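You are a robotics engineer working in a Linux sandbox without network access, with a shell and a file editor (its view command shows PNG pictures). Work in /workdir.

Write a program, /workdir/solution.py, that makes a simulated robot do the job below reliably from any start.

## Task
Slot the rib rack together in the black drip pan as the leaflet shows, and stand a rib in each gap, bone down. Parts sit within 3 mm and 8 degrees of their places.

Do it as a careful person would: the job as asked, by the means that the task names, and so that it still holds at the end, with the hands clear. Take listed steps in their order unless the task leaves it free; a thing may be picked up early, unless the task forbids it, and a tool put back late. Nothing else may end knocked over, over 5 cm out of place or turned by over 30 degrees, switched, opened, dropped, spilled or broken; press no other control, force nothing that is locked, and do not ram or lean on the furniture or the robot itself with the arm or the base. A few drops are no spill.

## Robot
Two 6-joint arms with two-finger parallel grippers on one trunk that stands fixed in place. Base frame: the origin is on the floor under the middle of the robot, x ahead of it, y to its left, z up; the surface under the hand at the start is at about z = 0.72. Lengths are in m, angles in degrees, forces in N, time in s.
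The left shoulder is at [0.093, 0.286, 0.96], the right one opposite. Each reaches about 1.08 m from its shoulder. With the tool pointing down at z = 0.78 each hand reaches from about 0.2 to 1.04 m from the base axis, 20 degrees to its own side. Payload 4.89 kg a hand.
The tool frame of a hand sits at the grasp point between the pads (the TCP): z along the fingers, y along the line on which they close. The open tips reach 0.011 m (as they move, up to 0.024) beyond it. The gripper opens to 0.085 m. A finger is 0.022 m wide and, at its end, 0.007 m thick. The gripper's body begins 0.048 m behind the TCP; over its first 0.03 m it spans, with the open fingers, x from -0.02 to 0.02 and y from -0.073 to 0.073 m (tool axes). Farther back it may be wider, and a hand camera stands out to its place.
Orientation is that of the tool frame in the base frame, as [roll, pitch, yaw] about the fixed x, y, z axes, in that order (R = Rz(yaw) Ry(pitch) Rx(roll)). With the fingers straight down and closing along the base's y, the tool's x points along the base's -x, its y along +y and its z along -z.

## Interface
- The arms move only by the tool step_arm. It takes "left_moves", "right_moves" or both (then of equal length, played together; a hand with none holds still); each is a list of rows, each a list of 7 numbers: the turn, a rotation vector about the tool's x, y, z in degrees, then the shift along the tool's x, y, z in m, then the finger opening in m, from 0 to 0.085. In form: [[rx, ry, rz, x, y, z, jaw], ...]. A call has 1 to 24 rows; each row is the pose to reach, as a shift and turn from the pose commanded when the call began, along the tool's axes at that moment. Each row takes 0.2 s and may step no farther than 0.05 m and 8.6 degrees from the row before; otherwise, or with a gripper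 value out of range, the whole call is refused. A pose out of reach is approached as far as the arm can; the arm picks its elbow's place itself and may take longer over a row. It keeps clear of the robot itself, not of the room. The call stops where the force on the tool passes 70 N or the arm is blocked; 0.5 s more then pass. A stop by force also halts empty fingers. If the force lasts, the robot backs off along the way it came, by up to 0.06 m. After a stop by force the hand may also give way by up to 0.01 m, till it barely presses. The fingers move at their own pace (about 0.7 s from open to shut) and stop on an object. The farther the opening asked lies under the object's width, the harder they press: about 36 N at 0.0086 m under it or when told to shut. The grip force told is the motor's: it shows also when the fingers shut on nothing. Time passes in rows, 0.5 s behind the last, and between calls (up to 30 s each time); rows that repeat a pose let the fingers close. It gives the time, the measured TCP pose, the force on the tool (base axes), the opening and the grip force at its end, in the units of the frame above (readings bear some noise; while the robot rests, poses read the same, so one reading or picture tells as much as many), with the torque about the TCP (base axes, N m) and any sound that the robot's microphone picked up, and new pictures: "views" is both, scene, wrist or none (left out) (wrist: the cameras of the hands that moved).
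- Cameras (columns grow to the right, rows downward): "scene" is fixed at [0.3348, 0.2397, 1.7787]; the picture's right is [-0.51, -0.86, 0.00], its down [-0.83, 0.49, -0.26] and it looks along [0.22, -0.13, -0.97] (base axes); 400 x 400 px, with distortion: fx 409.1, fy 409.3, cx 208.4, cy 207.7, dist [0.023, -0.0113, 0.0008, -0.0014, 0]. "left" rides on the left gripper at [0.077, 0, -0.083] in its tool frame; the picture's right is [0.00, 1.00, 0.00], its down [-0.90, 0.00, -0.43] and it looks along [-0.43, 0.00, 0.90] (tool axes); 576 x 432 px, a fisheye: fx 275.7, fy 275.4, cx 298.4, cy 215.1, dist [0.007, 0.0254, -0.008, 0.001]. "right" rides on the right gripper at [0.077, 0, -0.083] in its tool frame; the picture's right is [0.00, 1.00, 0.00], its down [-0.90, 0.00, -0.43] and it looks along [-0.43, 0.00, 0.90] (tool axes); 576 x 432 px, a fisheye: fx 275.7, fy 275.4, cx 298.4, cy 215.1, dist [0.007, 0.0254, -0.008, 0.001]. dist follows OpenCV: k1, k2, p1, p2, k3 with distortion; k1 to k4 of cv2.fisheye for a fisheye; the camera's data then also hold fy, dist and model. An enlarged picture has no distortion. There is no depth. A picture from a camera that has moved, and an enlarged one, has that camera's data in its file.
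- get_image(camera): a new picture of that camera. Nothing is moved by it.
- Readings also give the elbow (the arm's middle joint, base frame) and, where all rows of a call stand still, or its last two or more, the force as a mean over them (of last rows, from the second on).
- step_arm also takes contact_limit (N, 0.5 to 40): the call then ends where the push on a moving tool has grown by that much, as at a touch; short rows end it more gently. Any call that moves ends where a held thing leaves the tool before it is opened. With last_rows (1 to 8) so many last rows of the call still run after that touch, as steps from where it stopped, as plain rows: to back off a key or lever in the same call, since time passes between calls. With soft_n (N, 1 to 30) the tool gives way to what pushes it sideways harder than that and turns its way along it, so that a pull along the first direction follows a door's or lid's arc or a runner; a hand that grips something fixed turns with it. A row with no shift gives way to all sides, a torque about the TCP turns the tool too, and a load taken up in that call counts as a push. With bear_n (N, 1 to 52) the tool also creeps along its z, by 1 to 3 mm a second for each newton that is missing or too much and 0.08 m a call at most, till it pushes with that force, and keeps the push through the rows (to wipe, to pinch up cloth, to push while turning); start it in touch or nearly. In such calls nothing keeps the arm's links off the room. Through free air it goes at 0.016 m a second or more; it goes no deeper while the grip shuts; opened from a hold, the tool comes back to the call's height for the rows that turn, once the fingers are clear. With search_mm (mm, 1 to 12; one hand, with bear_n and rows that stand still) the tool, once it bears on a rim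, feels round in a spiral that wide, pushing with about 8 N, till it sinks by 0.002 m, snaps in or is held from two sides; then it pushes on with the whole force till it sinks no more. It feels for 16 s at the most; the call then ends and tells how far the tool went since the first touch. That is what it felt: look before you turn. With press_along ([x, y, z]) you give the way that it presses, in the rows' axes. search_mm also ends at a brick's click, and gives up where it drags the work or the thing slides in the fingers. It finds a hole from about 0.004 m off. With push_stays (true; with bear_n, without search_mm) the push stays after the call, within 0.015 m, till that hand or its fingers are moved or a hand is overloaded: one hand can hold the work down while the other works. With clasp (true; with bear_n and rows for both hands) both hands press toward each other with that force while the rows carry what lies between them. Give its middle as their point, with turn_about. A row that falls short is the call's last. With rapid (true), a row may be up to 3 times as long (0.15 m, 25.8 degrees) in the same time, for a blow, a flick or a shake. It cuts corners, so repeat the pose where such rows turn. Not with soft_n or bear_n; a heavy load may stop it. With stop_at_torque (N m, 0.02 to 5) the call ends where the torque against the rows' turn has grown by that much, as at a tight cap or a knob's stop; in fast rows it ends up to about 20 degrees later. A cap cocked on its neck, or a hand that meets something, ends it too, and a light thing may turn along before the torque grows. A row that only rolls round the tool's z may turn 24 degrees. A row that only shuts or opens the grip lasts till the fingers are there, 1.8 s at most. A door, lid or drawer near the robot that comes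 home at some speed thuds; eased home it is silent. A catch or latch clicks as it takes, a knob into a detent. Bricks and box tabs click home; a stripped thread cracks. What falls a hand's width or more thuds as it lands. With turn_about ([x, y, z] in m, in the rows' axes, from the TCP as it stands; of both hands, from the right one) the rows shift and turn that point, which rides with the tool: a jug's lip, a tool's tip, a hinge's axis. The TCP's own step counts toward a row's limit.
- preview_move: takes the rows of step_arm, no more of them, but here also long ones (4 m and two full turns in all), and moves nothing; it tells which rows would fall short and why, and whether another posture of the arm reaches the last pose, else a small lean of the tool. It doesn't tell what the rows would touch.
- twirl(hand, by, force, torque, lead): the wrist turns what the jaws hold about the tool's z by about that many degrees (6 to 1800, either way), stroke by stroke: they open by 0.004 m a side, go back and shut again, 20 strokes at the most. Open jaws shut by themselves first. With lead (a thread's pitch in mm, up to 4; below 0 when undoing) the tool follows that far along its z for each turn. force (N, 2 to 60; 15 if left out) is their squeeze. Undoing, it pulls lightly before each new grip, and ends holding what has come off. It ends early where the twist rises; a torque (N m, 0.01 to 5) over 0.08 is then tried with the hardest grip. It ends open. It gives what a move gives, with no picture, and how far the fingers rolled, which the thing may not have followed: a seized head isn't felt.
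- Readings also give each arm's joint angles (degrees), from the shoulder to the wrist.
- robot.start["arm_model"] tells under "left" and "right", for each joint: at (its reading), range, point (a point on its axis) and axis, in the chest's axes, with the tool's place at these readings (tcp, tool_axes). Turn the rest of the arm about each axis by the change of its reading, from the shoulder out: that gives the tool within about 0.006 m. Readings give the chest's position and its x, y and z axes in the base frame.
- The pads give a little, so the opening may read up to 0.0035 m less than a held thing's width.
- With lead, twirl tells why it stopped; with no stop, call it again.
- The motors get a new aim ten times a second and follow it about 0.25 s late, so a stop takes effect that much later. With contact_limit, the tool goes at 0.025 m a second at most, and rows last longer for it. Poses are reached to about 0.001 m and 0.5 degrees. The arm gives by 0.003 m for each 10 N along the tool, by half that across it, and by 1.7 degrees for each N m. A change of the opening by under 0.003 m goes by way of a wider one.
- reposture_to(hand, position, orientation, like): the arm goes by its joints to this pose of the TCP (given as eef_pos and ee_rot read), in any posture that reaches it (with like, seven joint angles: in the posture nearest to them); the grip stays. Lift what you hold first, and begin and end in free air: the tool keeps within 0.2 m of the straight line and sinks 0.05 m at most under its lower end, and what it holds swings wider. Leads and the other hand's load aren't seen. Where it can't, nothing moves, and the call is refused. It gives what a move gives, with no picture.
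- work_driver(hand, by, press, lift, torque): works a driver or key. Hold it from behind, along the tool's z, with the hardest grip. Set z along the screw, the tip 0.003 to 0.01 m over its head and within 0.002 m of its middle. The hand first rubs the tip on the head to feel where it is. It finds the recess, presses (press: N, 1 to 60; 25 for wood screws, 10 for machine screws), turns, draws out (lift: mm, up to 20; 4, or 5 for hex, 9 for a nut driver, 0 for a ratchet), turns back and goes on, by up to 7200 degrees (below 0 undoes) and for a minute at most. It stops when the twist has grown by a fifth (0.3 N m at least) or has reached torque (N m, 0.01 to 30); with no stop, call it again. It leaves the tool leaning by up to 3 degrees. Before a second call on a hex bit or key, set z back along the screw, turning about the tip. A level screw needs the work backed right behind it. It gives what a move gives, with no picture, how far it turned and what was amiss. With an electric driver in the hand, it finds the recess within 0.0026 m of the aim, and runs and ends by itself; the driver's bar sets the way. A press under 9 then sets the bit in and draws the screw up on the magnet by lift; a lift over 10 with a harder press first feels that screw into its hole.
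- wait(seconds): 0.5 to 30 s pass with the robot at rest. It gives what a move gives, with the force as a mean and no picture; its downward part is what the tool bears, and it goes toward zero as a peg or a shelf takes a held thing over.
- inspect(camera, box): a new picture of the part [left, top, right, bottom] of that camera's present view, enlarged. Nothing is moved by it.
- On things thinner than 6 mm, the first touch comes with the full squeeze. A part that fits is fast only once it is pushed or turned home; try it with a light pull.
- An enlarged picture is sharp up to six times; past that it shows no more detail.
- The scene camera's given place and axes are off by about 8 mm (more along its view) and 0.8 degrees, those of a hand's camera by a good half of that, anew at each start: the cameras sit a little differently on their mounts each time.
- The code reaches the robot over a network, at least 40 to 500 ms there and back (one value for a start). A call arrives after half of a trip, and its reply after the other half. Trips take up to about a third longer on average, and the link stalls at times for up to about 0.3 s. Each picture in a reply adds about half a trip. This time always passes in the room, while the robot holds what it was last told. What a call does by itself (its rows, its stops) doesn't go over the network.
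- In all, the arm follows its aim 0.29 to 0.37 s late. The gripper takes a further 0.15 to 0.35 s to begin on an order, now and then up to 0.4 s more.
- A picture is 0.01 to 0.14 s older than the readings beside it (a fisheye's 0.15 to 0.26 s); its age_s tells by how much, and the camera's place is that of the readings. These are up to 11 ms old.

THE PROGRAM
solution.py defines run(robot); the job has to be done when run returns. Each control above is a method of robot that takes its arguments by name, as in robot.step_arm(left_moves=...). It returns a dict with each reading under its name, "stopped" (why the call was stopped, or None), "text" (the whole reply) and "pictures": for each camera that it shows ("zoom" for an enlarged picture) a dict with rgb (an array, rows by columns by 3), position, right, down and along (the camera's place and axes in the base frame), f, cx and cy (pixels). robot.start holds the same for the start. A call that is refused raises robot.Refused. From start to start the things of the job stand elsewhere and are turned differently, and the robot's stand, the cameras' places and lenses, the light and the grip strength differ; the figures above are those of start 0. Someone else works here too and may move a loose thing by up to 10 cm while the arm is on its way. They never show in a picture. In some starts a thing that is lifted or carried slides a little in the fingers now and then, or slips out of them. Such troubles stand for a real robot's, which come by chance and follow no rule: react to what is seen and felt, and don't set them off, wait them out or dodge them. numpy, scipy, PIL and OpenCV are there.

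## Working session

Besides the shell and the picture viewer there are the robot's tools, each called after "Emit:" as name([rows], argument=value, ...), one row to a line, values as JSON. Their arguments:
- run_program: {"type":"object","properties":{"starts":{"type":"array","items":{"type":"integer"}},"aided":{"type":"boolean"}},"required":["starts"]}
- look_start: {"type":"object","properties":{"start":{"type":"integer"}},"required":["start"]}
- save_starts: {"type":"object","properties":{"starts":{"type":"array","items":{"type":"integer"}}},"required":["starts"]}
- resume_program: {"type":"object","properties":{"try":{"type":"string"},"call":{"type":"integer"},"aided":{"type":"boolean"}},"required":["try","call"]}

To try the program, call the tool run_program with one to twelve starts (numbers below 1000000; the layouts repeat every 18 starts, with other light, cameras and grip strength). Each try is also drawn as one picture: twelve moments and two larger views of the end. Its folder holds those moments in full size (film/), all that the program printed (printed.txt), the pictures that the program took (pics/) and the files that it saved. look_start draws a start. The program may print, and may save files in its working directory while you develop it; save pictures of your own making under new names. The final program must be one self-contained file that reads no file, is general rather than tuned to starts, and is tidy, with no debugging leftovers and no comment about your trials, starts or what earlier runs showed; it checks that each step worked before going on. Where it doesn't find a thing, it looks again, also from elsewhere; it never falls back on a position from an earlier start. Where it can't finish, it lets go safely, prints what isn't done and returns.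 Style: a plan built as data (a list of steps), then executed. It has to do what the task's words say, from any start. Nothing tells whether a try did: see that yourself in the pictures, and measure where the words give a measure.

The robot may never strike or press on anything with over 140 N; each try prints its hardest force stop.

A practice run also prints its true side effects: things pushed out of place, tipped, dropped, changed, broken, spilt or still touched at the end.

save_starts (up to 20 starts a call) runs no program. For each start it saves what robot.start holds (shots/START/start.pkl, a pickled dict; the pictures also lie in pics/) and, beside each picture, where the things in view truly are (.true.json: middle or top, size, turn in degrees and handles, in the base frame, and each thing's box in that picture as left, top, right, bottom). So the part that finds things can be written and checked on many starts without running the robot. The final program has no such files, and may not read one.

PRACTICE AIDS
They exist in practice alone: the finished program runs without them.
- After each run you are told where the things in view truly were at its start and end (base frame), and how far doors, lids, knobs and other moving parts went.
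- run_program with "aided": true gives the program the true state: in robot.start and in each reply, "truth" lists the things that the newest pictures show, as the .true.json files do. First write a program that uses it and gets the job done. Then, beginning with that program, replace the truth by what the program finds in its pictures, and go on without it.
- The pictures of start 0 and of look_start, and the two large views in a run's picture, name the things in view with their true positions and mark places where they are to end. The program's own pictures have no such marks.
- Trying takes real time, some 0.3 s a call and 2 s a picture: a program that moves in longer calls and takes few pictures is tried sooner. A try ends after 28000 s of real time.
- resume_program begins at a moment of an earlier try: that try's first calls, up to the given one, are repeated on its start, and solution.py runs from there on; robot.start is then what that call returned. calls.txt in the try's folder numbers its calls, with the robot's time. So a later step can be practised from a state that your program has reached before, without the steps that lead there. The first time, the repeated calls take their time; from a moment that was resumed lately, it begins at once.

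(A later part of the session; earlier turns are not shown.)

Emit:
run_program(starts=[132,76,80,48,50,20,31,5,142], aided=true)

```text
start 132: the program ran to its end; ended at 955 s after 475 calls; force stops 0; side effects: none; picture: runs/023_start132/film.png
truly, at the start (base frame, m): long slotted rail middle [0.734, 0.185, 0.746], turned 2.0 degrees; long slotted rail middle [0.733, 0.22, 0.746], turned 2.0 degrees; divider plate middle [0.655, 0.252, 0.76], turned 2.0 degrees; divider plate middle [0.807, 0.258, 0.76], turned 2.0 degrees; divider plate middle [0.654, 0.287, 0.76], turned 2.0 degrees; divider plate middle [0.806, 0.293, 0.76], turned 2.0 degrees; divider plate middle [0.653, 0.322, 0.76], turned 2.0 degrees; rubbed beef rib middle [0.617, -0.289, 0.75], turned -87.0 degrees; rubbed beef rib middle [0.687, -0.288, 0.75], turned -92.0 degrees; rubbed beef rib middle [0.757, -0.287, 0.75], turned -88.0 degrees; rubbed beef rib middle [0.944, -0.115, 0.746], turned 68.0 degrees; grooved plate stand middle [0.731, 0.255, 0.73], turned -88.0 degrees; black drip pan middle [0.76, -0.007, 0.732], turned -90.0 degrees; white rib tray middle [0.722, -0.288, 0.727], turned -89.0 degrees
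truly, at the end (base frame, m): long slotted rail middle [0.796, -0.008, 0.742], turned -90.0 degrees; long slotted rail middle [0.725, -0.008, 0.742], turned -90.0 degrees; divider plate middle [0.76, 0.102, 0.762], turned 0.0 degrees; divider plate middle [0.76, 0.047, 0.762], turned 0.0 degrees; divider plate middle [0.76, -0.008, 0.762], turned 0.0 degrees; divider plate middle [0.761, -0.063, 0.762], turned 0.0 degrees; divider plate middle [0.761, -0.118, 0.762], turned 0.0 degrees; rubbed beef rib middle [0.762, 0.019, 0.786], turned 0.0 degrees; rubbed beef rib middle [0.761, 0.076, 0.786], turned -180.0 degrees; rubbed beef rib middle [0.762, -0.092, 0.786], turned 0.0 degrees; rubbed beef rib middle [0.761, -0.037, 0.786], turned 0.0 degrees; brown takeaway box left lid wing middle [0.627, -0.643, 0.721], turned to 0.0 degrees (shut 90.0, open 0.0); glaze cup middle [0.68, -0.446, 0.735], turned -90.0 degrees; brown takeaway box left back ear middle [0.617, -0.755, 0.721], turned to 0.0 degrees (shut 90.0, open 0.0)
truly, parts that move: brown takeaway box lid flap turns from 90 (shut) to 0 (open) degrees: 0 at the start, 0 to 0 on the way, 0 at the end; brown takeaway box left lid wing turns from 90 (shut) to 0 (open) degrees: 0 at the start, 0 to 0 on the way, 0 at the end; brown takeaway box left back ear turns from 90 (shut) to 0 (open) degrees: 0 at the start, 0 to 0 on the way, 0 at the end; brown takeaway box lid turns from 90 (shut) to 0 (open) degrees: 0 at the start, 0 to 0 on the way, 0 at the end

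start 76: the program ran to its end; ended at 1056 s after 572 calls; force stops 0; side effects: none; picture: runs/023_start76/film.png
truly, at the start (base frame, m): long slotted rail middle [0.711, 0.153, 0.746], turned -3.0 degrees; long slotted rail middle [0.713, 0.188, 0.746], turned -3.0 degrees; divider plate middle [0.639, 0.227, 0.76], turned -3.0 degrees; divider plate middle [0.791, 0.218, 0.76], turned -3.0 degrees; divider plate middle [0.641, 0.262, 0.76], turned -3.0 degrees; divider plate middle [0.793, 0.253, 0.76], turned -3.0 degrees; divider plate middle [0.643, 0.297, 0.76], turned -3.0 degrees; rubbed beef rib middle [0.605, -0.036, 0.746], turned 85.0 degrees; rubbed beef rib middle [0.951, -0.276, 0.746], turned 131.0 degrees; rubbed beef rib middle [0.783, -0.352, 0.75], turned -87.0 degrees; rubbed beef rib middle [0.853, -0.35, 0.75], turned -90.0 degrees; grooved plate stand middle [0.715, 0.223, 0.73], turned -93.0 degrees; white rib tray middle [0.748, -0.353, 0.727], turned -88.0 degrees; black drip pan middle [0.76, -0.057, 0.732], turned -90.0 degrees; glaze cup middle [0.68, -0.496, 0.735], turned -90.0 degrees; slaw cup middle [0.8, -0.496, 0.735], turned -90.0 degrees
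truly, at the end (base frame, m): long slotted rail middle [0.724, -0.055, 0.742], turned 89.0 degrees; long slotted rail middle [0.794, -0.056, 0.742], turned 89.0 degrees; divider plate middle [0.76, 0.055, 0.762], turned -1.0 degrees; divider plate middle [0.758, -0.166, 0.762], turned -1.0 degrees; divider plate middle [0.759, -0.001, 0.762], turned -1.0 degrees; divider plate middle [0.759, -0.056, 0.762], turned -1.0 degrees; divider plate middle [0.758, -0.111, 0.762], turned -1.0 degrees; rubbed beef rib middle [0.761, 0.028, 0.786], turned -1.0 degrees; rubbed beef rib middle [0.758, -0.139, 0.786], turned 179.0 degrees; rubbed beef rib middle [0.76, -0.027, 0.786], turned -1.0 degrees; rubbed beef rib middle [0.759, -0.083, 0.786], turned 179.0 degrees; glaze cup middle [0.68, -0.496, 0.735], turned -90.0 degrees; brown takeaway box left lid wing middle [0.627, -0.693, 0.721], turned to 0.0 degrees (shut 90.0, open 0.0)
truly, parts that move: brown takeaway box lid flap turns from 90 (shut) to 0 (open) degrees: 0 at the start, 0 to 0 on the way, 0 at the end; brown takeaway box left lid wing turns from 90 (shut) to 0 (open) degrees: 0 at the start, 0 to 0 on the way, 0 at the end

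start 80: the program ran to its end; ended at 555 s after 319 calls; force stops 0; side effects: none; picture: runs/023_start80/film.png
truly, at the start (base frame, m): long slotted rail middle [0.711, 0.203, 0.746], turned 0.0 degrees; long slotted rail middle [0.71, 0.238, 0.746], turned 0.0 degrees; divider plate middle [0.634, 0.273, 0.76], turned 0.0 degrees; divider plate middle [0.786, 0.273, 0.76], turned 0.0 degrees; divider plate middle [0.634, 0.308, 0.76], turned 0.0 degrees; divider plate middle [0.786, 0.308, 0.76], turned 0.0 degrees; divider plate middle [0.634, 0.343, 0.76], turned 0.0 degrees; rubbed beef rib middle [0.61, -0.293, 0.75], turned -89.0 degrees; rubbed beef rib middle [0.68, -0.294, 0.75], turned -94.0 degrees; rubbed beef rib middle [0.75, -0.296, 0.75], turned -90.0 degrees; rubbed beef rib middle [0.922, -0.288, 0.746], turned -100.0 degrees; grooved plate stand middle [0.71, 0.273, 0.73], turned -90.0 degrees; black drip pan middle [0.76, -0.007, 0.732], turned -90.0 degrees; white rib tray middle [0.715, -0.295, 0.727], turned -91.0 degrees; glaze cup middle [0.68, -0.446, 0.735], turned -90.0 degrees
truly, at the end (base frame, m): long slotted rail middle [0.793, -0.005, 0.742], turned 90.0 degrees; long slotted rail middle [0.723, -0.005, 0.742], turned 90.0 degrees; divider plate middle [0.759, 0.105, 0.762], turned 0.0 degrees; divider plate middle [0.758, 0.05, 0.762], turned 0.0 degrees; divider plate middle [0.758, -0.005, 0.762], turned 0.0 degrees; divider plate middle [0.758, -0.06, 0.762], turned 0.0 degrees; divider plate middle [0.757, -0.115, 0.762], turned 0.0 degrees; rubbed beef rib middle [0.757, -0.089, 0.786], turned 0.0 degrees; rubbed beef rib middle [0.759, 0.022, 0.786], turned 180.0 degrees; rubbed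 beef rib middle [0.758, -0.032, 0.786], turned 0.0 degrees; rubbed beef rib middle [0.759, 0.078, 0.786], turned 180.0 degrees; brown takeaway box left lid wing middle [0.627, -0.643, 0.721], turned to 0.0 degrees (shut 90.0, open 0.0); glaze cup middle [0.68, -0.446, 0.735], turned -90.0 degrees; brown takeaway box left back ear middle [0.617, -0.755, 0.721], turned to 0.0 degrees (shut 90.0, open 0.0)
truly, parts that move: brown takeaway box lid flap turns from 90 (shut) to 0 (open) degrees: 0 at the start, 0 to 0 on the way, 0 at the end; brown takeaway box left lid wing turns from 90 (shut) to 0 (open) degrees: 0 at the start, 0 to 0 on the way, 0 at the end; brown takeaway box left back ear turns from 90 (shut) to 0 (open) degrees: 0 at the start, 0 to 0 on the way, 0 at the end; brown takeaway box lid turns from 90 (shut) to 0 (open) degrees: 0 at the start, 0 to 0 on the way, 0 at the end

start 48: the program ran to its end; ended at 721 s after 429 calls; force stops 0; side effects: none; picture: runs/023_start48/film.png
truly, at the start (base frame, m): long slotted rail middle [0.812, 0.207, 0.746], turned -2.0 degrees; long slotted rail middle [0.813, 0.242, 0.746], turned -2.0 degrees; divider plate middle [0.738, 0.279, 0.76], turned -2.0 degrees; divider plate middle [0.89, 0.274, 0.76], turned -2.0 degrees; divider plate middle [0.739, 0.314, 0.76], turned -2.0 degrees; divider plate middle [0.891, 0.309, 0.76], turned -2.0 degrees; divider plate middle [0.74, 0.349, 0.76], turned -2.0 degrees; rubbed beef rib middle [0.645, -0.292, 0.75], turned -88.0 degrees; rubbed beef rib middle [0.73, -0.286, 0.75], turned 99.0 degrees; rubbed beef rib middle [0.943, -0.175, 0.746], turned -2.0 degrees; rubbed beef rib middle [0.855, -0.292, 0.75], turned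 -92.0 degrees; grooved plate stand middle [0.814, 0.277, 0.73], turned -92.0 degrees; black drip pan middle [0.76, -0.007, 0.732], turned -90.0 degrees; white rib tray middle [0.75, -0.292, 0.727], turned -90.0 degrees
truly, at the end (base frame, m): long slotted rail middle [0.795, -0.006, 0.742], turned 90.0 degrees; long slotted rail middle [0.725, -0.006, 0.742], turned 90.0 degrees; divider plate middle [0.76, 0.104, 0.762], turned 0.0 degrees; divider plate middle [0.76, -0.061, 0.762], turned 0.0 degrees; divider plate middle [0.76, 0.049, 0.762], turned 0.0 degrees; divider plate middle [0.761, -0.116, 0.762], turned 0.0 degrees; divider plate middle [0.76, -0.007, 0.762], turned 0.0 degrees; rubbed beef rib middle [0.754, 0.021, 0.779], turned 0.0 degrees; rubbed beef rib middle [0.761, 0.084, 0.788], turned 180.0 degrees; rubbed beef rib middle [0.764, 0.009, 0.824], turned 0.0 degrees; rubbed beef rib middle [0.757, 0.052, 0.821], turned 180.0 degrees; brown takeaway box left lid wing middle [0.627, -0.643, 0.721], turned to 0.0 degrees (shut 90.0, open 0.0); glaze cup middle [0.68, -0.446, 0.735], turned -90.0 degrees; brown takeaway box left back ear middle [0.617, -0.755, 0.721], turned to 0.0 degrees (shut 90.0, open 0.0)
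truly, parts that move: brown takeaway box lid flap turns from 90 (shut) to 0 (open) degrees: 0 at the start, 0 to 0 on the way, 0 at the end; brown takeaway box left lid wing turns from 90 (shut) to 0 (open) degrees: 0 at the start, 0 to 0 on the way, 0 at the end; brown takeaway box left back ear turns from 90 (shut) to 0 (open) degrees: 0 at the start, 0 to 0 on the way, 0 at the end
Stopped: a rib could not be stood in its gap. Not done: a rib in gap 2; a rib in gap 3; a rib in gap 4; the last look at the ribs; hands clear.

start 50: the program ran to its end; ended at 620 s after 380 calls; force stops 0; side effects: none; picture: runs/023_start50/film.png
truly, at the start (base frame, m): long slotted rail middle [0.706, 0.202, 0.746], turned -4.0 degrees; long slotted rail middle [0.709, 0.237, 0.746], turned -4.0 degrees; divider plate middle [0.635, 0.277, 0.76], turned -4.0 degrees; divider plate middle [0.787, 0.266, 0.76], turned -4.0 degrees; divider plate middle [0.638, 0.312, 0.76], turned -4.0 degrees; divider plate middle [0.79, 0.301, 0.76], turned -4.0 degrees; divider plate middle [0.641, 0.347, 0.76], turned -4.0 degrees; rubbed beef rib middle [0.627, -0.296, 0.75], turned -88.0 degrees; rubbed beef rib middle [0.77, -0.302, 0.75], turned 23.0 degrees; rubbed beef rib middle [0.929, 0.049, 0.746], turned 73.0 degrees; rubbed beef rib middle [0.959, -0.281, 0.746], turned 109.0 degrees; white rib tray middle [0.732, -0.296, 0.727], turned -90.0 degrees; glaze cup middle [0.68, -0.446, 0.735], turned -90.0 degrees; grooved plate stand middle [0.711, 0.271, 0.73], turned -94.0 degrees; black drip pan middle [0.76, -0.007, 0.732], turned -90.0 degrees; slaw cup middle [0.8, -0.446, 0.735], turned -90.0 degrees
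truly, at the end (base frame, m): long slotted rail middle [0.794, -0.008, 0.742], turned 90.0 degrees; long slotted rail middle [0.724, -0.007, 0.742], turned 90.0 degrees; divider plate middle [0.76, 0.103, 0.762], turned -1.0 degrees; divider plate middle [0.759, 0.047, 0.762], turned -1.0 degrees; divider plate middle [0.759, -0.007, 0.762], turned -1.0 degrees; divider plate middle [0.759, -0.117, 0.762], turned -1.0 degrees; divider plate middle [0.759, -0.062, 0.762], turned -1.0 degrees; rubbed beef rib middle [0.76, 0.021, 0.786], turned 0.0 degrees; rubbed beef rib middle [0.76, 0.076, 0.786], turned 0.0 degrees; rubbed beef rib middle [0.76, -0.09, 0.786], turned 0.0 degrees; rubbed beef rib middle [0.76, -0.035, 0.786], turned -180.0 degrees; brown takeaway box left lid wing middle [0.627, -0.643, 0.721], turned to 0.0 degrees (shut 90.0, open 0.0); glaze cup middle [0.68, -0.446, 0.735], turned -90.0 degrees; brown takeaway box left back ear middle [0.617, -0.755, 0.721], turned to 0.0 degrees (shut 90.0, open 0.0)
truly, parts that move: brown takeaway box lid flap turns from 90 (shut) to 0 (open) degrees: 0 at the start, 0 to 0 on the way, 0 at the end; brown takeaway box left lid wing turns from 90 (shut) to 0 (open) degrees: 0 at the start, 0 to 0 on the way, 0 at the end; brown takeaway box left back ear turns from 90 (shut) to 0 (open) degrees: 0 at the start, 0 to 0 on the way, 0 at the end; brown takeaway box right lid wing turns from 90 (shut) to 0 (open) degrees: 0 at the start, 0 to 0 on the way, 0 at the end

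start 20: the program ran to its end; ended at 682 s after 331 calls; force stops 0; side effects: none; picture: runs/023_start20/film.png
truly, at the start (base frame, m): long slotted rail middle [0.775, 0.209, 0.746], turned 6.0 degrees; long slotted rail middle [0.772, 0.244, 0.746], turned 6.0 degrees; divider plate middle [0.692, 0.271, 0.76], turned 6.0 degrees; divider plate middle [0.844, 0.287, 0.76], turned 6.0 degrees; divider plate middle [0.689, 0.306, 0.76], turned 6.0 degrees; divider plate middle [0.84, 0.321, 0.76], turned 6.0 degrees; divider plate middle [0.685, 0.341, 0.76], turned 6.0 degrees; rubbed beef rib middle [0.569, -0.327, 0.746], turned -85.0 degrees; rubbed beef rib middle [0.727, -0.294, 0.75], turned -96.0 degrees; rubbed beef rib middle [0.946, -0.226, 0.746], turned -90.0 degrees; rubbed beef rib middle [0.867, -0.302, 0.75], turned -95.0 degrees; grooved plate stand middle [0.768, 0.279, 0.73], turned -84.0 degrees; black drip pan middle [0.76, -0.007, 0.732], turned -90.0 degrees; white rib tray middle [0.762, -0.296, 0.727], turned -93.0 degrees; glaze cup middle [0.68, -0.446, 0.735], turned -90.0 degrees
truly, at the end (base frame, m): long slotted rail middle [0.794, -0.007, 0.742], turned 90.0 degrees; long slotted rail middle [0.724, -0.007, 0.742], turned 90.0 degrees; divider plate middle [0.759, 0.103, 0.762], turned 0.0 degrees; divider plate middle [0.759, -0.061, 0.762], turned 0.0 degrees; divider plate middle [0.759, 0.049, 0.762], turned 0.0 degrees; divider plate middle [0.759, -0.117, 0.762], turned 0.0 degrees; divider plate middle [0.759, -0.007, 0.762], turned 0.0 degrees; rubbed beef rib middle [0.759, -0.035, 0.786], turned 0.0 degrees; rubbed beef rib middle [0.76, 0.021, 0.786], turned -180.0 degrees;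 rubbed beef rib middle [0.759, -0.09, 0.786], turned -180.0 degrees; rubbed beef rib middle [0.759, 0.077, 0.786], turned -180.0 degrees; brown takeaway box left lid wing middle [0.627, -0.643, 0.721], turned to 0.0 degrees (shut 90.0, open 0.0); glaze cup middle [0.68, -0.446, 0.735], turned -90.0 degrees; brown takeaway box left back ear middle [0.617, -0.755, 0.721], turned to 0.0 degrees (shut 90.0, open 0.0)
truly, parts that move: brown takeaway box lid flap turns from 90 (shut) to 0 (open) degrees: 0 at the start, 0 to 0 on the way, 0 at the end; brown takeaway box left lid wing turns from 90 (shut) to 0 (open) degrees: 0 at the start, 0 to 0 on the way, 0 at the end; brown takeaway box left back ear turns from 90 (shut) to 0 (open) degrees: 0 at the start, 0 to 0 on the way, 0 at the end; brown takeaway box lid turns from 90 (shut) to 0 (open) degrees: 0 at the start, 0 to 0 on the way, 0 at the end

start 31: the program ran to its end; ended at 712 s after 358 calls; force stops 0; side effects: none; picture: runs/023_start31/film.png
truly, at the start (base frame, m): long slotted rail middle [0.766, 0.103, 0.746], turned 8.0 degrees; long slotted rail middle [0.761, 0.137, 0.746], turned 8.0 degrees; divider plate middle [0.681, 0.161, 0.76], turned 8.0 degrees; divider plate middle [0.831, 0.183, 0.76], turned 8.0 degrees; divider plate middle [0.676, 0.196, 0.76], turned 8.0 degrees; divider plate middle [0.826, 0.218, 0.76], turned 8.0 degrees; divider plate middle [0.671, 0.23, 0.76], turned 8.0 degrees; rubbed beef rib middle [0.614, -0.406, 0.75], turned -87.0 degrees; rubbed beef rib middle [0.684, -0.404, 0.75], turned -92.0 degrees; rubbed beef rib middle [0.754, -0.403, 0.75], turned -88.0 degrees; rubbed beef rib middle [0.824, -0.401, 0.75], turned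 -91.0 degrees; black drip pan middle [0.71, -0.107, 0.732], turned -90.0 degrees; white rib tray middle [0.719, -0.404, 0.727], turned -89.0 degrees; grooved plate stand middle [0.756, 0.172, 0.73], turned -82.0 degrees; glaze cup middle [0.63, -0.546, 0.735], turned -90.0 degrees; slaw cup middle [0.75, -0.546, 0.735], turned -90.0 degrees
truly, at the end (base frame, m): long slotted rail middle [0.745, -0.107, 0.742], turned 90.0 degrees; long slotted rail middle [0.675, -0.107, 0.742], turned 90.0 degrees; divider plate middle [0.71, 0.003, 0.762], turned 0.0 degrees; divider plate middle [0.71, -0.052, 0.762], turned 0.0 degrees; divider plate middle [0.71, -0.107, 0.762], turned 0.0 degrees; divider plate middle [0.71, -0.162, 0.762], turned 0.0 degrees; divider plate middle [0.71, -0.217, 0.762], turned 0.0 degrees; rubbed beef rib middle [0.711, -0.024, 0.786], turned 0.0 degrees; rubbed beef rib middle [0.71, -0.081, 0.786], turned 179.0 degrees; rubbed beef rib middle [0.711, -0.133, 0.786], turned 0.0 degrees; rubbed beef rib middle [0.711, -0.19, 0.786], turned 0.0 degrees; glaze cup middle [0.63, -0.546, 0.735], turned -90.0 degrees; brown takeaway box left lid wing middle [0.577, -0.743, 0.721], turned to 0.0 degrees (shut 90.0, open 0.0); brown takeaway box lid flap middle [0.69, -0.643, 0.721], turned to 0.0 degrees (shut 90.0, open 0.0)
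truly, parts that move: brown takeaway box lid flap turns from 90 (shut) to 0 (open) degrees: 0 at the start, 0 to 0 on the way, 0 at the end; brown takeaway box left lid wing turns from 90 (shut) to 0 (open) degrees: 0 at the start, 0 to 0 on the way, 0 at the end; brown takeaway box lid turns from 90 (shut) to 0 (open) degrees: 0 at the start, 0 to 0 on the way, 0 at the end

start 5: the program ran to its end; ended at 755 s after 424 calls; force stops 0; side effects: none; picture: runs/023_start5/film.png
truly, at the start (base frame, m): long slotted rail middle [0.754, 0.141, 0.746], turned 1.0 degrees; long slotted rail middle [0.753, 0.176, 0.746], turned 1.0 degrees; divider plate middle [0.677, 0.21, 0.76], turned 1.0 degrees; divider plate middle [0.829, 0.213, 0.76], turned 1.0 degrees; divider plate middle [0.676, 0.245, 0.76], turned 1.0 degrees; divider plate middle [0.828, 0.248, 0.76], turned 1.0 degrees; divider plate middle [0.675, 0.28, 0.76], turned 1.0 degrees; rubbed beef rib middle [0.668, -0.338, 0.75], turned -85.0 degrees; rubbed beef rib middle [1.002, -0.261, 0.746], turned 125.0 degrees; rubbed beef rib middle [0.772, -0.349, 0.75], turned -87.0 degrees; rubbed beef rib middle [0.842, -0.346, 0.75], turned -90.0 degrees; grooved plate stand middle [0.753, 0.211, 0.73], turned -89.0 degrees; brown takeaway box left lid wing middle [0.627, -0.693, 0.721], turned to 0.0 degrees (shut 90.0, open 0.0); glaze cup middle [0.68, -0.496, 0.735], turned -90.0 degrees; brown takeaway box left back ear middle [0.617, -0.805, 0.721], turned to 0.0 degrees (shut 90.0, open 0.0); black drip pan middle [0.76, -0.057, 0.732], turned -90.0 degrees
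truly, at the end (base frame, m): long slotted rail middle [0.795, -0.056, 0.742], turned 90.0 degrees; long slotted rail middle [0.725, -0.056, 0.742], turned 90.0 degrees; divider plate middle [0.76, 0.054, 0.762], turned 0.0 degrees; divider plate middle [0.76, -0.001, 0.762], turned 0.0 degrees; divider plate middle [0.76, -0.056, 0.762], turned 0.0 degrees; divider plate middle [0.761, -0.111, 0.762], turned 0.0 degrees; divider plate middle [0.761, -0.166, 0.762], turned 0.0 degrees; rubbed beef rib middle [0.762, 0.026, 0.786], turned 0.0 degrees; rubbed beef rib middle [0.761, -0.141, 0.786], turned 180.0 degrees; rubbed beef rib middle [0.761, -0.028, 0.786], turned 0.0 degrees; rubbed beef rib middle [0.761, -0.084, 0.786], turned 0.0 degrees; glaze cup middle [0.68, -0.496, 0.735], turned -90.0 degrees; brown takeaway box left lid wing middle [0.627, -0.693, 0.721], turned to 0.0 degrees (shut 90.0, open 0.0)
truly, parts that move: brown takeaway box left lid wing turns from 90 (shut) to 0 (open) degrees: 0 at the start, 0 to 0 on the way, 0 at the end; brown takeaway box left back ear turns from 90 (shut) to 0 (open) degrees: 0 at the start, 0 to 0 on the way, 0 at the end; brown takeaway box lid flap turns from 90 (shut) to 0 (open) degrees: 0 at the start, 0 to 0 on the way, 0 at the end; brown takeaway box lid turns from 90 (shut) to 0 (open) degrees: 0 at the start, 0 to 0 on the way, 0 at the end

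start 142: the program ran to its end; ended at 753 s after 393 calls; force stops 0; side effects: none; picture: runs/023_start142/film.png
truly, at the start (base frame, m): long slotted rail middle [0.804, 0.196, 0.746], turned 5.0 degrees; long slotted rail middle [0.801, 0.23, 0.746], turned 5.0 degrees; divider plate middle [0.722, 0.258, 0.76], turned 5.0 degrees; divider plate middle [0.874, 0.272, 0.76], turned 5.0 degrees; divider plate middle [0.719, 0.293, 0.76], turned 5.0 degrees; divider plate middle [0.87, 0.307, 0.76], turned 5.0 degrees; divider plate middle [0.716, 0.328, 0.76], turned 5.0 degrees; rubbed beef rib middle [0.64, -0.293, 0.75], turned -89.0 degrees; rubbed beef rib middle [0.71, -0.294, 0.75], turned -94.0 degrees; rubbed beef rib middle [0.78, -0.294, 0.75], turned -90.0 degrees; rubbed beef rib middle [0.989, -0.312, 0.746], turned -107.0 degrees; white rib tray middle [0.745, -0.294, 0.727], turned -91.0 degrees; black drip pan middle [0.76, -0.007, 0.732], turned -90.0 degrees; glaze cup middle [0.68, -0.446, 0.735], turned -90.0 degrees; slaw cup middle [0.8, -0.446, 0.735], turned -90.0 degrees; grooved plate stand middle [0.798, 0.265, 0.73], turned -85.0 degrees
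truly, at the end (base frame, m): long slotted rail middle [0.795, -0.007, 0.742], turned 90.0 degrees; long slotted rail middle [0.725, -0.007, 0.742], turned -90.0 degrees; divider plate middle [0.76, 0.103, 0.762], turned 0.0 degrees; divider plate middle [0.76, -0.062, 0.762], turned 0.0 degrees; divider plate middle [0.76, 0.048, 0.762], turned 0.0 degrees; divider plate middle [0.76, -0.117, 0.762], turned 0.0 degrees; divider plate middle [0.76, -0.007, 0.762], turned 0.0 degrees; rubbed beef rib middle [0.76, -0.035, 0.786], turned 0.0 degrees; rubbed beef rib middle [0.76, 0.077, 0.786], turned 179.0 degrees; rubbed beef rib middle [0.76, 0.022, 0.786], turned 0.0 degrees; rubbed beef rib middle [0.759, -0.091, 0.786], turned 180.0 degrees; brown takeaway box left lid wing middle [0.627, -0.643, 0.721], turned to 0.0 degrees (shut 90.0, open 0.0); glaze cup middle [0.68, -0.446, 0.735], turned -90.0 degrees; brown takeaway box left back ear middle [0.617, -0.755, 0.721], turned to 0.0 degrees (shut 90.0, open 0.0)
truly, parts that move: brown takeaway box lid flap turns from 90 (shut) to 0 (open) degrees: 0 at the start, 0 to 0 on the way, 0 at the end; brown takeaway box left lid wing turns from 90 (shut) to 0 (open) degrees: 0 at the start, 0 to 0 on the way, 0 at the end; brown takeaway box left back ear turns from 90 (shut) to 0 (open) degrees: 0 at the start, 0 to 0 on the way, 0 at the end; brown takeaway box lid turns from 90 (shut) to 0 (open) degrees: 0 at the start, 0 to 0 on the way, 0 at the end; brown takeaway box right lid wing turns from 90 (shut) to 0 (open) degrees: 0 at the start, 0 to 0 on the way, 0 at the end
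```

```bash
cd /workdir/dev; python3 brief.py '023_*'
```

```text
023_start132 raL raL diR diR diR diR diR !!212:stopped in row 9 (right hand): lower:Dropped(@212 g(0,0) diR lr4 lr4 lr4 riR riR take:Dropped(@311 lr4/83 riR riN@345 lr4/90 riN@359 lr4/90 riN@373 lr4/83 riN@387 lr4/90 riN@401 lr4/90 hand_over@430 riR riR
023_start142 raL raL diR diR diR shove@152 ff=0 g(0,1) diR shove@207 g(0,0) shove@220 g(0,0) diR lr4 lr4 lr4 riR riR riR riR riR
023_start20 raL w4 raL diR diR diL shove@163 g(0,0) diR shove@200 g(0,0) diL lr4 lr4 riR riR riR riR
023_start31 raR raR w6 diR diR diR w6 diR diR lr4 riR riR riR riR riR
023_start48 raL raL diR diR diL shove@154 g(0,0) shove@166 g(0,0) diR shove@204 g(0,0) diL lr4/12 lr4/12 lr4 riR riR riR riR !!319:stopped in row 16 (right hand) lower:Dropped(@319 lr3 riR lr2 riR lr0 lr0 lr0 lr0 lr0 lr0 lr1 riN@420 lr0
023_start5 raL raR diR diR diR diR diR lr4 lr4 riR riR riR riR set_down@307 lr4 riR riR riR riR
023_start50 raL raL take:Dropped(@88 g(0,0) diR diR diL diL shove@201 g(0,0) diR w4 lr4 lr4 lr4 riR riR riR riR riR
023_start76 raR !!45:stopped in row 7 (right hand): lower:Dropped(@45 ff=90 g(0,1) raR w4 !!117:stopped in row 9 (right hand): hand_over:Dropped(@117 take:Dropped(@117 ff=90 g(0,1) hand_over@161 raL diR w3 diR !!229:stopped in row 3 (right hand): lower:Dropped(@229 ff=90 g(0,1) diR diR diR shove@325 ff=90 g(0,1) shove@356 ff=90 g(0,1) hand_over@402 diR lr4 lr4 take:Dropped(@434 lr4 take:Dropped(@448 lr4 riR riR riR riR riR
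023_start80 raL raL diR diR diR diR diL w3 lr4 lr4 lr4 riR riR riR riR
```

View /workdir/runs/023_start48/film.png

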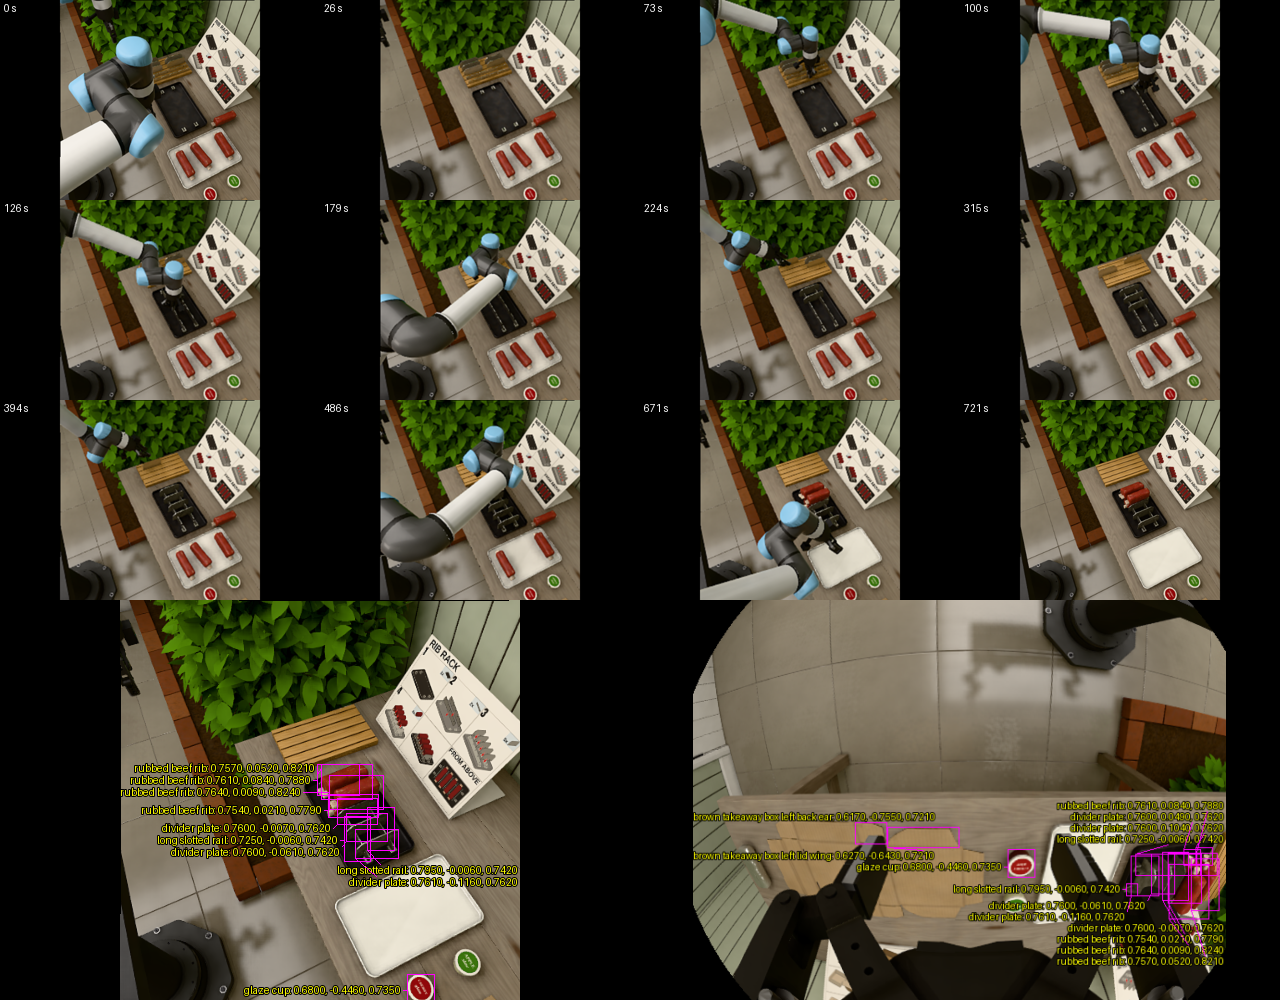

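```bash
cd /workdir/dev; python3 lg.py 023_start48 | awk '$1>230' | cut -c1-230 | head -70; python3 lg.py 023_start48 305 345 rib | cut -c1-250; ls ../runs/023_start48/pics | tail -60 | tr '\n' ' '
```

```text
232 424 feel_height divider 5 across the rails -0.0001
239 438 locate_ribs 4 [(0.732, -0.286, 0.749, 0), (0.856, -0.293, 0.749, 0), (0.943, -0.176, 0.747, 0), (0.643, -0.294, 0.74, 12)]
245 446 locate_ribs 4 [(0.856, -0.292, 0.749, 0), (0.943, -0.175, 0.746, 0), (0.732, -0.285, 0.748, 0), (0.643, -0.294, 0.74, 12)]
251 454 locate_ribs 4 [(0.942, -0.176, 0.746, 0), (0.732, -0.286, 0.749, 0), (0.857, -0.293, 0.749, 0), (0.647, -0.29, 0.748, 0)]
253 459 confirm rib 0.0006 [ 0.732  -0.2863  0.7487]
255 461 confirm rib 0.0002 [ 0.7318 -0.2864  0.7487]
258 466 close_on rib right True 0.0378 [0.1 0.6 1.1]
260 469 take rib right right [ 0.7318 -0.2864  0.7487] 0.2023
262 472 check_pan [ 0.7619 -0.0062  0.732 ]
266 479 lower a rib in gap 1 [0.7599 0.0772 0.8184] [-0.0001 -0.0002 -0.0012]
270 484 check_pan [ 0.7618 -0.0063  0.732 ]
270 484 confirm rib 0.0023 [0.7603 0.0774 0.786 ]
272 486 confirm rib 0.0002 [0.7602 0.0776 0.786 ]
274 488 confirm rib 0.0001 [0.7602 0.0775 0.786 ]
277 492 close_on rib right True 0.0383 [0.1 0.2 0.8]
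279 495 take rib right right [0.7602 0.0775 0.786 ] 0.0026
281 496 check_pan [ 0.7617 -0.0063  0.732 ]
285 503 lower a rib in gap 1 [0.7611 0.0771 0.8207] [ 0.0001  0.0004 -0.0012]
289 508 check_pan [ 0.7617 -0.0064  0.732 ]
289 508 confirm rib 0.0021 [0.7613 0.078  0.786 ]
291 510 confirm rib 0.0001 [0.7613 0.0781 0.786 ]
293 512 confirm rib 0.0001 [0.7612 0.0781 0.786 ]
296 516 close_on rib right True 0.0382 [0.3 1.2 0.7]
298 519 take rib right right [0.7612 0.0781 0.786 ] 0.0023
300 520 check_pan [ 0.7617 -0.0064  0.732 ]
304 527 lower a rib in gap 1 [0.7626 0.077  0.8201] [ 0.0007  0.0003 -0.0006]
309 534 check_pan [ 0.7617 -0.0065  0.732 ]
309 534 confirm rib 0.0013 [0.7626 0.0773 0.786 ]
311 538 confirm rib 0.0019 [ 0.6464 -0.2918  0.7483]
313 540 confirm rib 0.0005 [ 0.6464 -0.2923  0.7483]
316 544 close_on rib right True 0.0379 [ 0.7  0.8 -0.4]
318 547 take rib right right [ 0.6464 -0.2923  0.7483] 0.2218
319 551 lower raised Dropped()
325 558 locate_ribs 3 [(0.762, 0.077, 0.788, 0), (0.942, -0.176, 0.746, 0), (0.857, -0.293, 0.749, 0)]
327 563 confirm rib 0.0023 [ 0.8559 -0.2906  0.7486]
329 565 confirm rib 0.0004 [ 0.8556 -0.2907  0.7486]
332 570 close_on rib right True 0.0381 [-1.   0.3 -0.5]
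334 572 take rib right right [ 0.8556 -0.2907  0.7486] 0.2232
342 583 locate_pan [ 0.7615 -0.0061  0.732 ]
342 583 check_pan [ 0.7615 -0.0061  0.732 ]
345 588 lower a rib in gap 2 [0.7612 0.0217 0.8182] [-0.0007 -0.0001  0.0369]
350 595 check_pan [ 0.7616 -0.0063  0.732 ]
350 595 confirm rib None [0.7618 0.0212 0.786 ]
356 602 locate_ribs 2 [(0.761, 0.077, 0.788, 0), (0.942, -0.176, 0.746, 0)]
358 606 confirm rib 0.0019 [ 0.9436 -0.1746  0.7464]
360 608 confirm rib 0.0002 [ 0.9436 -0.1747  0.7464]
363 613 close_on rib right True 0.038 [-0.5  0.3 -0.5]
365 615 take rib right right [ 0.9436 -0.1747  0.7464] 0.3656
367 618 check_pan [ 0.762  -0.0063  0.732 ]
370 622 lower a rib in gap 2 [0.759  0.0215 0.8203] [ 0.0021 -0.0067  0.0495]
374 627 check_pan [ 0.7619 -0.0063  0.732 ]
374 627 confirm rib None [0.7621 0.0212 0.786 ]
380 633 locate_ribs 0 []
386 642 locate_ribs 0 []
393 657 locate_ribs 0 []
400 671 locate_ribs 0 []
406 682 locate_ribs 0 []
412 693 locate_ribs 0 []
418 704 locate_ribs 1 [(0.768, 0.008, 0.819, 0)]
420 707 confirm rib None [0.7678 0.0078 0.8195]
420 707 take rib right None [0.7678 0.0078 0.8195] 0.0016
426 714 locate_ribs 0 []
305 528.5 r centre bring_rib [0.763, 0.077, 0.8194] [179.8, -0.8, 180.0] w 0.0382 F [0.1, 2.1, 2.1]  (0.645, -0.292, 0.75, -88.0, 0) (0.762, 0.077, 0.786, -180.0, 1) (0.855, -0.292, 0.75, -92.0, 0) (0.943, -0.175, 0.746, -2.0, 0)
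306 530.3 r set_jaw let_go [0.7629, 0.0767, 0.8194] [179.8, -0.8, 180.0] w 0.0417 F [-0.7, 0.3, 0.1]  (0.762, 0.077, 0.786, -180.0, 0)
307 531.8 r let_go bring_rib [0.7623, 0.0773, 0.8527] [-179.8, -0.9, 180.0] w 0.0417 F [0.6, 0.4, -0.1]  
308 533.9 r go travel [0.7632, 0.077, 0.8917] [-180.0, -0.2, 179.7] w 0.0853 F [-0.8, -0.4, 0.1]  
309 pic r look check_rib 
309 534 check_pan [ 0.7617 -0.0065  0.732 ]
309 534 confirm rib 0.0013 [0.7626 0.0773 0.786 ]
310 538.0 r go travel [0.6474, -0.2908, 0.8728] [179.8, 0.2, 91.8] w 0.06 F [0.5, -0.6, 0.1]  
311 pic r look take 
311 538 confirm rib 0.0019 [ 0.6464 -0.2918  0.7483]
312 539.8 r take bring_rib [0.6475, -0.2921, 0.8216] [179.8, 0.2, 91.8] w 0.06 F [-0.2, 0.3, 1.0]  
313 pic r look take 
313 540 confirm rib 0.0005 [ 0.6464 -0.2923  0.7483]
314 540.9 r close_on take [0.6472, -0.2933, 0.8155] [179.8, 0.1, 91.8] w 0.06 F [-0.5, 0.6, 0.5]  
315 543.1 r close_on take [0.6464, -0.2926, 0.7813] [179.8, 0.2, 91.8] w 0.06 F [-0.1, 0.0, -0.6]  
316 544.4 r set_jaw close_on [0.6463, -0.2926, 0.7814] [179.8, 0.2, 91.8] w 0.0379 F [0.7, 0.8, -0.4]  (0.646, -0.292, 0.75, -88.0, 0)
316 544 close_on rib right True 0.0379 [ 0.7  0.8 -0.4]
317 545.8 r lift take [0.6461, -0.2928, 0.8004] [179.9, 0.2, 91.8] w 0.0379 F [0.9, 0.0, -2.4]  (0.646, -0.292, 0.769, -88.0, 0)
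318 547.2 r go travel [0.6466, -0.2933, 0.8925] [179.9, 0.1, 91.8] w 0.0379 F [-1.4, 0.4, -2.4]  (0.647, -0.293, 0.856, -88.0, 0)
318 547 take rib right right [ 0.6464 -0.2923  0.7483] 0.2218
  !! 319 551.0 ['go', 'travel', 'carry'] ['stopped in row 16 (right hand): the held thing left the tool; the commanded pose is now the measured one'] stopped in row 16 (right hand): the held thing left the tool; the commanded pose is now th
319 551.0 r go travel [0.7626, 0.0197, 0.895] [180.0, -0.1, 178.4] w 0.0261 F [-0.7, 0.4, -0.2] STOP (0.754, 0.021, 0.796, 0.0, 60)
319 551 lower raised Dropped()
320 553.0 r go travel [0.7737, 0.0189, 0.9284] [179.9, 0.0, 179.9] w 0.0847 F [-0.3, 0.4, 0.3]  
321 pic r look view_from 
322 555.3 r go travel [0.6954, -0.0165, 0.9119] [164.2, 27.1, 173.1] w 0.0847 F [0.6, 0.8, 0.1]  
323 pic r look view_from 
324 558.0 r go travel [0.7345, 0.0721, 0.9157] [-157.7, 7.5, -177.2] w 0.0847 F [-1.1, -0.6, -0.8]  
325 pic r look view_from 
325 558 locate_ribs 3 [(0.762, 0.077, 0.788, 0), (0.942, -0.176, 0.746, 0), (0.857, -0.293, 0.749, 0)]
326 563.0 r go travel [0.8573, -0.2926, 0.8745] [180.0, -0.2, -91.0] w 0.06 F [0.4, -0.2, 0.1]  
327 pic r look take 
327 563 confirm rib 0.0023 [ 0.8559 -0.2906  0.7486]
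328 564.7 r take bring_rib [0.8566, -0.2922, 0.8219] [-180.0, -0.2, -92.1] w 0.06 F [0.9, 0.9, -0.4]  
329 pic r look take 
329 565 confirm rib 0.0004 [ 0.8556 -0.2907  0.7486]
330 565.9 r close_on take [0.8561, -0.2907, 0.8158] [-180.0, -0.2, -92.1] w 0.06 F [0.0, 0.3, 1.1]  
331 568.0 r close_on take [0.8567, -0.2913, 0.7808] [-180.0, -0.2, -92.1] w 0.06 F [-0.6, -0.2, 0.6]  
332 569.6 r set_jaw close_on [0.8566, -0.2912, 0.7808] [-180.0, -0.2, -92.1] w 0.0381 F [-1.0, 0.3, -0.5]  (0.857, -0.292, 0.75, -92.0, 0)
332 570 close_on rib right True 0.0381 [-1.   0.3 -0.5]
333 570.8 r lift take [0.8568, -0.2906, 0.8008] [-180.0, -0.2, -92.1] w 0.0381 F [-0.9, 0.0, -2.5]  (0.857, -0.291, 0.77, -92.0, 0)
334 572.1 r go travel [0.8554, -0.2923, 0.8943] [-180.0, -0.2, -92.1] w 0.0381 F [1.2, -0.8, -2.1]  (0.855, -0.293, 0.864, -92.0, 0)
334 572 take rib right right [ 0.8556 -0.2907  0.7486] 0.2232
335 576.1 r go travel [0.7605, 0.0214, 0.8925] [179.9, -0.4, 179.5] w 0.0381 F [-0.2, 0.2, -2.8]  (0.76, 0.022, 0.862, 180.0, 0)
336 pic r look lower (0.76, 0.021, 0.861, 180.0, 0)
337 578.2 r go travel [0.7576, -0.0061, 0.9689] [179.9, -0.3, -179.9] w 0.0381 F [0.1, 0.7, -1.9]  (0.757, -0.006, 0.938, -180.0, 0)
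338 pic r look view_from 
339 580.5 r go travel [0.6466, -0.0585, 0.9705] [164.3, 27.1, 172.6] w 0.0381 F [0.1, 0.0, -2.0]  (0.66, -0.052, 0.944, 173.0, 31)
340 pic r look view_from 
341 583.2 r go travel [0.7237, 0.08, 0.9717] [-157.9, 7.6, -176.8] w 0.0381 F [-0.8, 0.0, -2.3]  (0.728, 0.069, 0.943, -177.0, 23)
342 pic r look view_from 
342 583 locate_pan [ 0.7615 -0.0061  0.732 ]
342 583 check_pan [ 0.7615 -0.0061  0.732 ]
343 585.5 r go travel [0.7616, 0.0224, 0.8946] [180.0, -0.2, 179.9] w 0.0381 F [-0.2, 0.6, -2.9]  (0.761, 0.023, 0.864, 180.0, 0)
344 586.6 r go travel [0.7615, 0.0225, 0.87] [179.9, -0.3, -180.0] w 0.0381 F [-0.4, -0.3, -2.3]  (0.754, 0.022, 0.779, 0.0, 90) (0.761, 0.023, 0.839, 180.0, 0)
345 588.4 r lower bring_rib [0.7605, 0.0216, 0.8551] [180.0, -0.3, -180.0] w 0.0381 F [0.0, 0.0, -1.8] STOP (0.76, 0.022, 0.824, 180.0, 0)
345 588 lower a rib in gap 2 [0.7612 0.0217 0.8182] [-0.0007 -0.0001  0.0369]
402_right.json 402_right.png 404_right.json 404_right.png 406_right.json 406_right.png 413_right.json 413_right.png 420_right.json 420_right.png 422_right.json 422_right.png 424_right.json 424_right.png 426_right.json 426_right.png 429_right.json 429_right.png 431_right.json 431_right.png 433_right.json 433_right.png 436_left.json 436_left.png 438_left.json 438_left.png 440_left.json 440_left.png 443_right.json 443_right.png 445_right.json 445_right.png 448_right.json 448_right.png 450_right.json 450_right.png 452_right.json 452_right.png 454_right.json 454_right.png 456_right.json 456_right.png 458_right.json 458_right.png 460_right.json 460_right.png 462_right.json 462_right.png 464_right.json 464_right.png 466_right.json 466_right.png 469_right.json 469_right.png 471_right.json 471_right.png 473_right.json 473_right.png 475_right.json 475_right.png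 
```

```bash
cd /workdir/dev; cat ds.py rb.py mont.py
```

```text
import sys,os,json,glob,pickle,importlib,time
sys.path.insert(0,'/workdir/dev')
import subprocess
parts=[open(f).read().rstrip('\n') for f in sorted(glob.glob('/workdir/src/[0-9]*.py'))]
open('/workdir/dev/prog.py','w').write('\n\n\n'.join(parts)+'\n')
from prog import *
import prog
from PIL import Image
np.set_printoptions(suppress=True,precision=2,linewidth=200)
K={'long slotted rail':'rail','divider plate':'divider','rubbed beef rib':'rib','black drip pan':'pan','grooved plate stand':'stand'}
class H:
    def __init__(s,side): s.side=side; s.mount=np.eye(4); s.load=None
def things(T):
    out=[]
    for t in T:
        if t['name'] not in K: continue
        k=K[t['name']]; x=Thing(k,shift(*t['centre'])@turn('z',(t['yaw']+(90 if k in('pan','stand') else 0)+90)%180-90)); x.tilt=t['tilt']; out.append(x)
    return out
class Run:
    def __init__(s,name,cal=True):
        s.dir=glob.glob(f'/workdir/runs/{name}')[0] if not name.startswith('/') else name; s.name=os.path.basename(s.dir)
        s.log=pickle.load(open(s.dir+'/log.pkl','rb')); s.hands={k:H(k) for k in('left','right')}; s.items=[]; last=None
        for e in s.log:
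            if 'note' in e: continue
            if 'left_eef_pos' in e: last=e
            for p in e['pics']:
                side=p if p!='zoom' else e['kw']['camera']
                if side in s.hands: s.items.append((e,last,p,side))
        s.files={}
        for p in('left','right','zoom'):
            fs=sorted(glob.glob(f'{s.dir}/pics/*_{p}.png'),key=lambda f:int(os.path.basename(f).split('_')[0])); its=[i for i in s.items if i[2]==p]
            if len(fs)!=len(its): print('count',s.name,p,len(fs),len(its))
            for f,i in zip(fs,its): s.files[i[0]['call'],p]=f[:-4]
        s.items=[i for i in s.items if (i[0]['call'],i[2]) in s.files]
        f=s.dir+'/mount.pkl'
        if cal and os.path.exists(f):
            for k,m in pickle.load(open(f,'rb')).items(): s.hands[k].mount=m
    def view(s,item):
        e,last,p,side=item; f=s.files[e['call'],p]
        d=json.load(open(f+'.json')); d['rgb']=np.array(Image.open(f+'.png').convert('RGB'))
        T=shift(*last[side+'_eef_pos']); T[:3,:3]=Rotation.from_euler('xyz',last[side+'_ee_rot'],degrees=True).as_matrix()
        v=View(s.hands[side],d,T,last[side+'_width']); v.call=e['call']; v.truth=things(e['truth']); v.stack=e['stack']; v.run=s
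        v.get=lambda k:[t for t in v.truth if t.kind==k]
        return v
    def views(s,*words,no=()): return [s.view(i) for i in s.items if all(w in i[0]['stack'] for w in words) and not any(w in i[0]['stack'] for w in no)]
    def start(s): return [s.view(i) for i in s.items if i[0]['call']==0]
    def at(s,c): return [s.view(i) for i in s.items if i[0]['call']==c][0]
def runs(*pats,**k): return [Run(d,**k) for p in (pats or ('013_*','014_*')) for d in sorted(glob.glob('/workdir/runs/'+p)) if os.path.exists(d+'/log.pkl')]
def sheet(ims,cols,f='/tmp/m1.png'):
    ims=[np.dstack([i]*3) if i.ndim==2 else i for i in ims]; h=max(i.shape[0] for i in ims); w=max(i.shape[1] for i in ims)
    W=np.zeros((h*((len(ims)+cols-1)//cols),w*cols,3),np.uint8)
    for k,i in enumerate(ims): W[(k//cols)*h:(k//cols)*h+i.shape[0],(k%cols)*w:(k%cols)*w+i.shape[1]]=np.clip(i,0,255)
    Image.fromarray(W).save(f)
def shot(i):
    from reach import truth
    st=pickle.load(open(f'/workdir/shots/{i}/start.pkl','rb')); out=[]
    for side in('left','right'):
        T=shift(*st[side+'_eef_pos']); T[:3,:3]=Rotation.from_euler('xyz',st[side+'_ee_rot'],degrees=True).as_matrix()
        v=View(H(side),st['pictures'][side],T,0.085); v.truth=things([t for t in truth(i) if 'centre' in t]); v.get=lambda k,v=v:[t for t in v.truth if t.kind==k]; out.append(v)
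    return out
def crop(v,pose,half=0.095,n=420,lines=(),img=None):
    c=pose[:3,3]; z=unit(c-v.eye); x=unit(pose[:3,0]-z*(z@pose[:3,0])); y=np.cross(z,x); g=np.linspace(-half,half,n)
    W=c+g[None,:,None]*x+g[:,None,None]*y
    im=np.ascontiguousarray(np.clip(v.sample(v.rgb if img is None else img,W),0,255).astype(np.uint8))
    if im.ndim==2: im=np.dstack([im]*3)
    for P,col in lines:
        r=P-v.eye; r=r/(r@z)[:,None]*np.linalg.norm(c-v.eye)+v.eye-c
        for a,b in zip(r@x,r@y): cv2.circle(im,(int(round((a+half)/2/half*(n-1))),int(round((b+half)/2/half*(n-1)))),1,col,-1)
    return im
from ds import *
def cases(*pats):
    C=[]
    for r in runs(*pats):
        V=r.views('locate_ribs'); 
        for k in range(0,len(V)-2,3):
            vs=V[k:k+3]
            # aim point: where the first view's axis meets z=0.76
            v=vs[0]; d=v.tool[:3,:3]@unit(np.array([-0.25,0,0.97])); p=v.eye+d*(0.76-v.eye[2])/d[2]
            T={}
            for v in vs:
                for t in v.truth: T[t.kind,tuple(np.round(t.place,2))]=t
            C.append((r.name,vs[0].call,vs,p,list(T.values())))
    return C
C=cases('016_*','017_*','018_*','019_*','02*')
def one(k):
    name,call,vs,p,T=C[k]; t0=time.time()
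    F=find_ribs(vs,p,(0.2,0.2),[t for t in T if t.kind in('rail','divider')]); out=[]; used=[]
    for t in T:
        if t.kind!='rib': continue
        f=min(F,key=lambda f:np.linalg.norm(f.place-t.place),default=None); near=np.abs(t.place-p)[:2].max()<0.13
        if f is None or np.linalg.norm(f.place-t.place)>0.02:
            if near: out.append(('MISS',name,call,t.place,t.tilt))
            continue
        used.append(f); e=carry(inverse(t.pose),f.place)*1000
        out.append(('BAD' if abs(tilt(f.pose)-t.tilt)>10 or np.abs(e).max()>5 else 'ok',name,call,t.place,t.tilt,round(tilt(f.pose)),e,near))
    out+=[('GHOST',name,call,f.place,round(tilt(f.pose))) for f in F if f not in used]
    return out,time.time()-t0
if __name__=='__main__':
    from multiprocessing import Pool
    with Pool(2) as p: R=p.map(one,range(len(C)))
    O=[o for r,_ in R for o in r]
    for o in O:
        if o[0]!='ok': print(*o)
    E=np.array([o[6] for o in O if o[0]=='ok']); print(len(C),'cases',len(E),'ok; rms',np.sqrt((E**2).mean(0)),'max',np.abs(E).max(0),'mean z',E[:,2].mean(),'t',np.mean([t for _,t in R]))
import sys
from PIL import Image
out=sys.argv[1]; cols=int(sys.argv[2]); fs=sys.argv[3:]
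ims=[]
for f in fs:
    rot=f.endswith(':r')
    im=Image.open(f[:-2] if rot else f).convert('RGB')
    ims.append(im.rotate(180) if rot else im)
w=max(i.width for i in ims); h=max(i.height for i in ims)
W=Image.new('RGB',(w*cols,h*((len(ims)+cols-1)//cols)))
for k,i in enumerate(ims): W.paste(i,((k%cols)*w,(k//cols)*h))
W.save(out)
```

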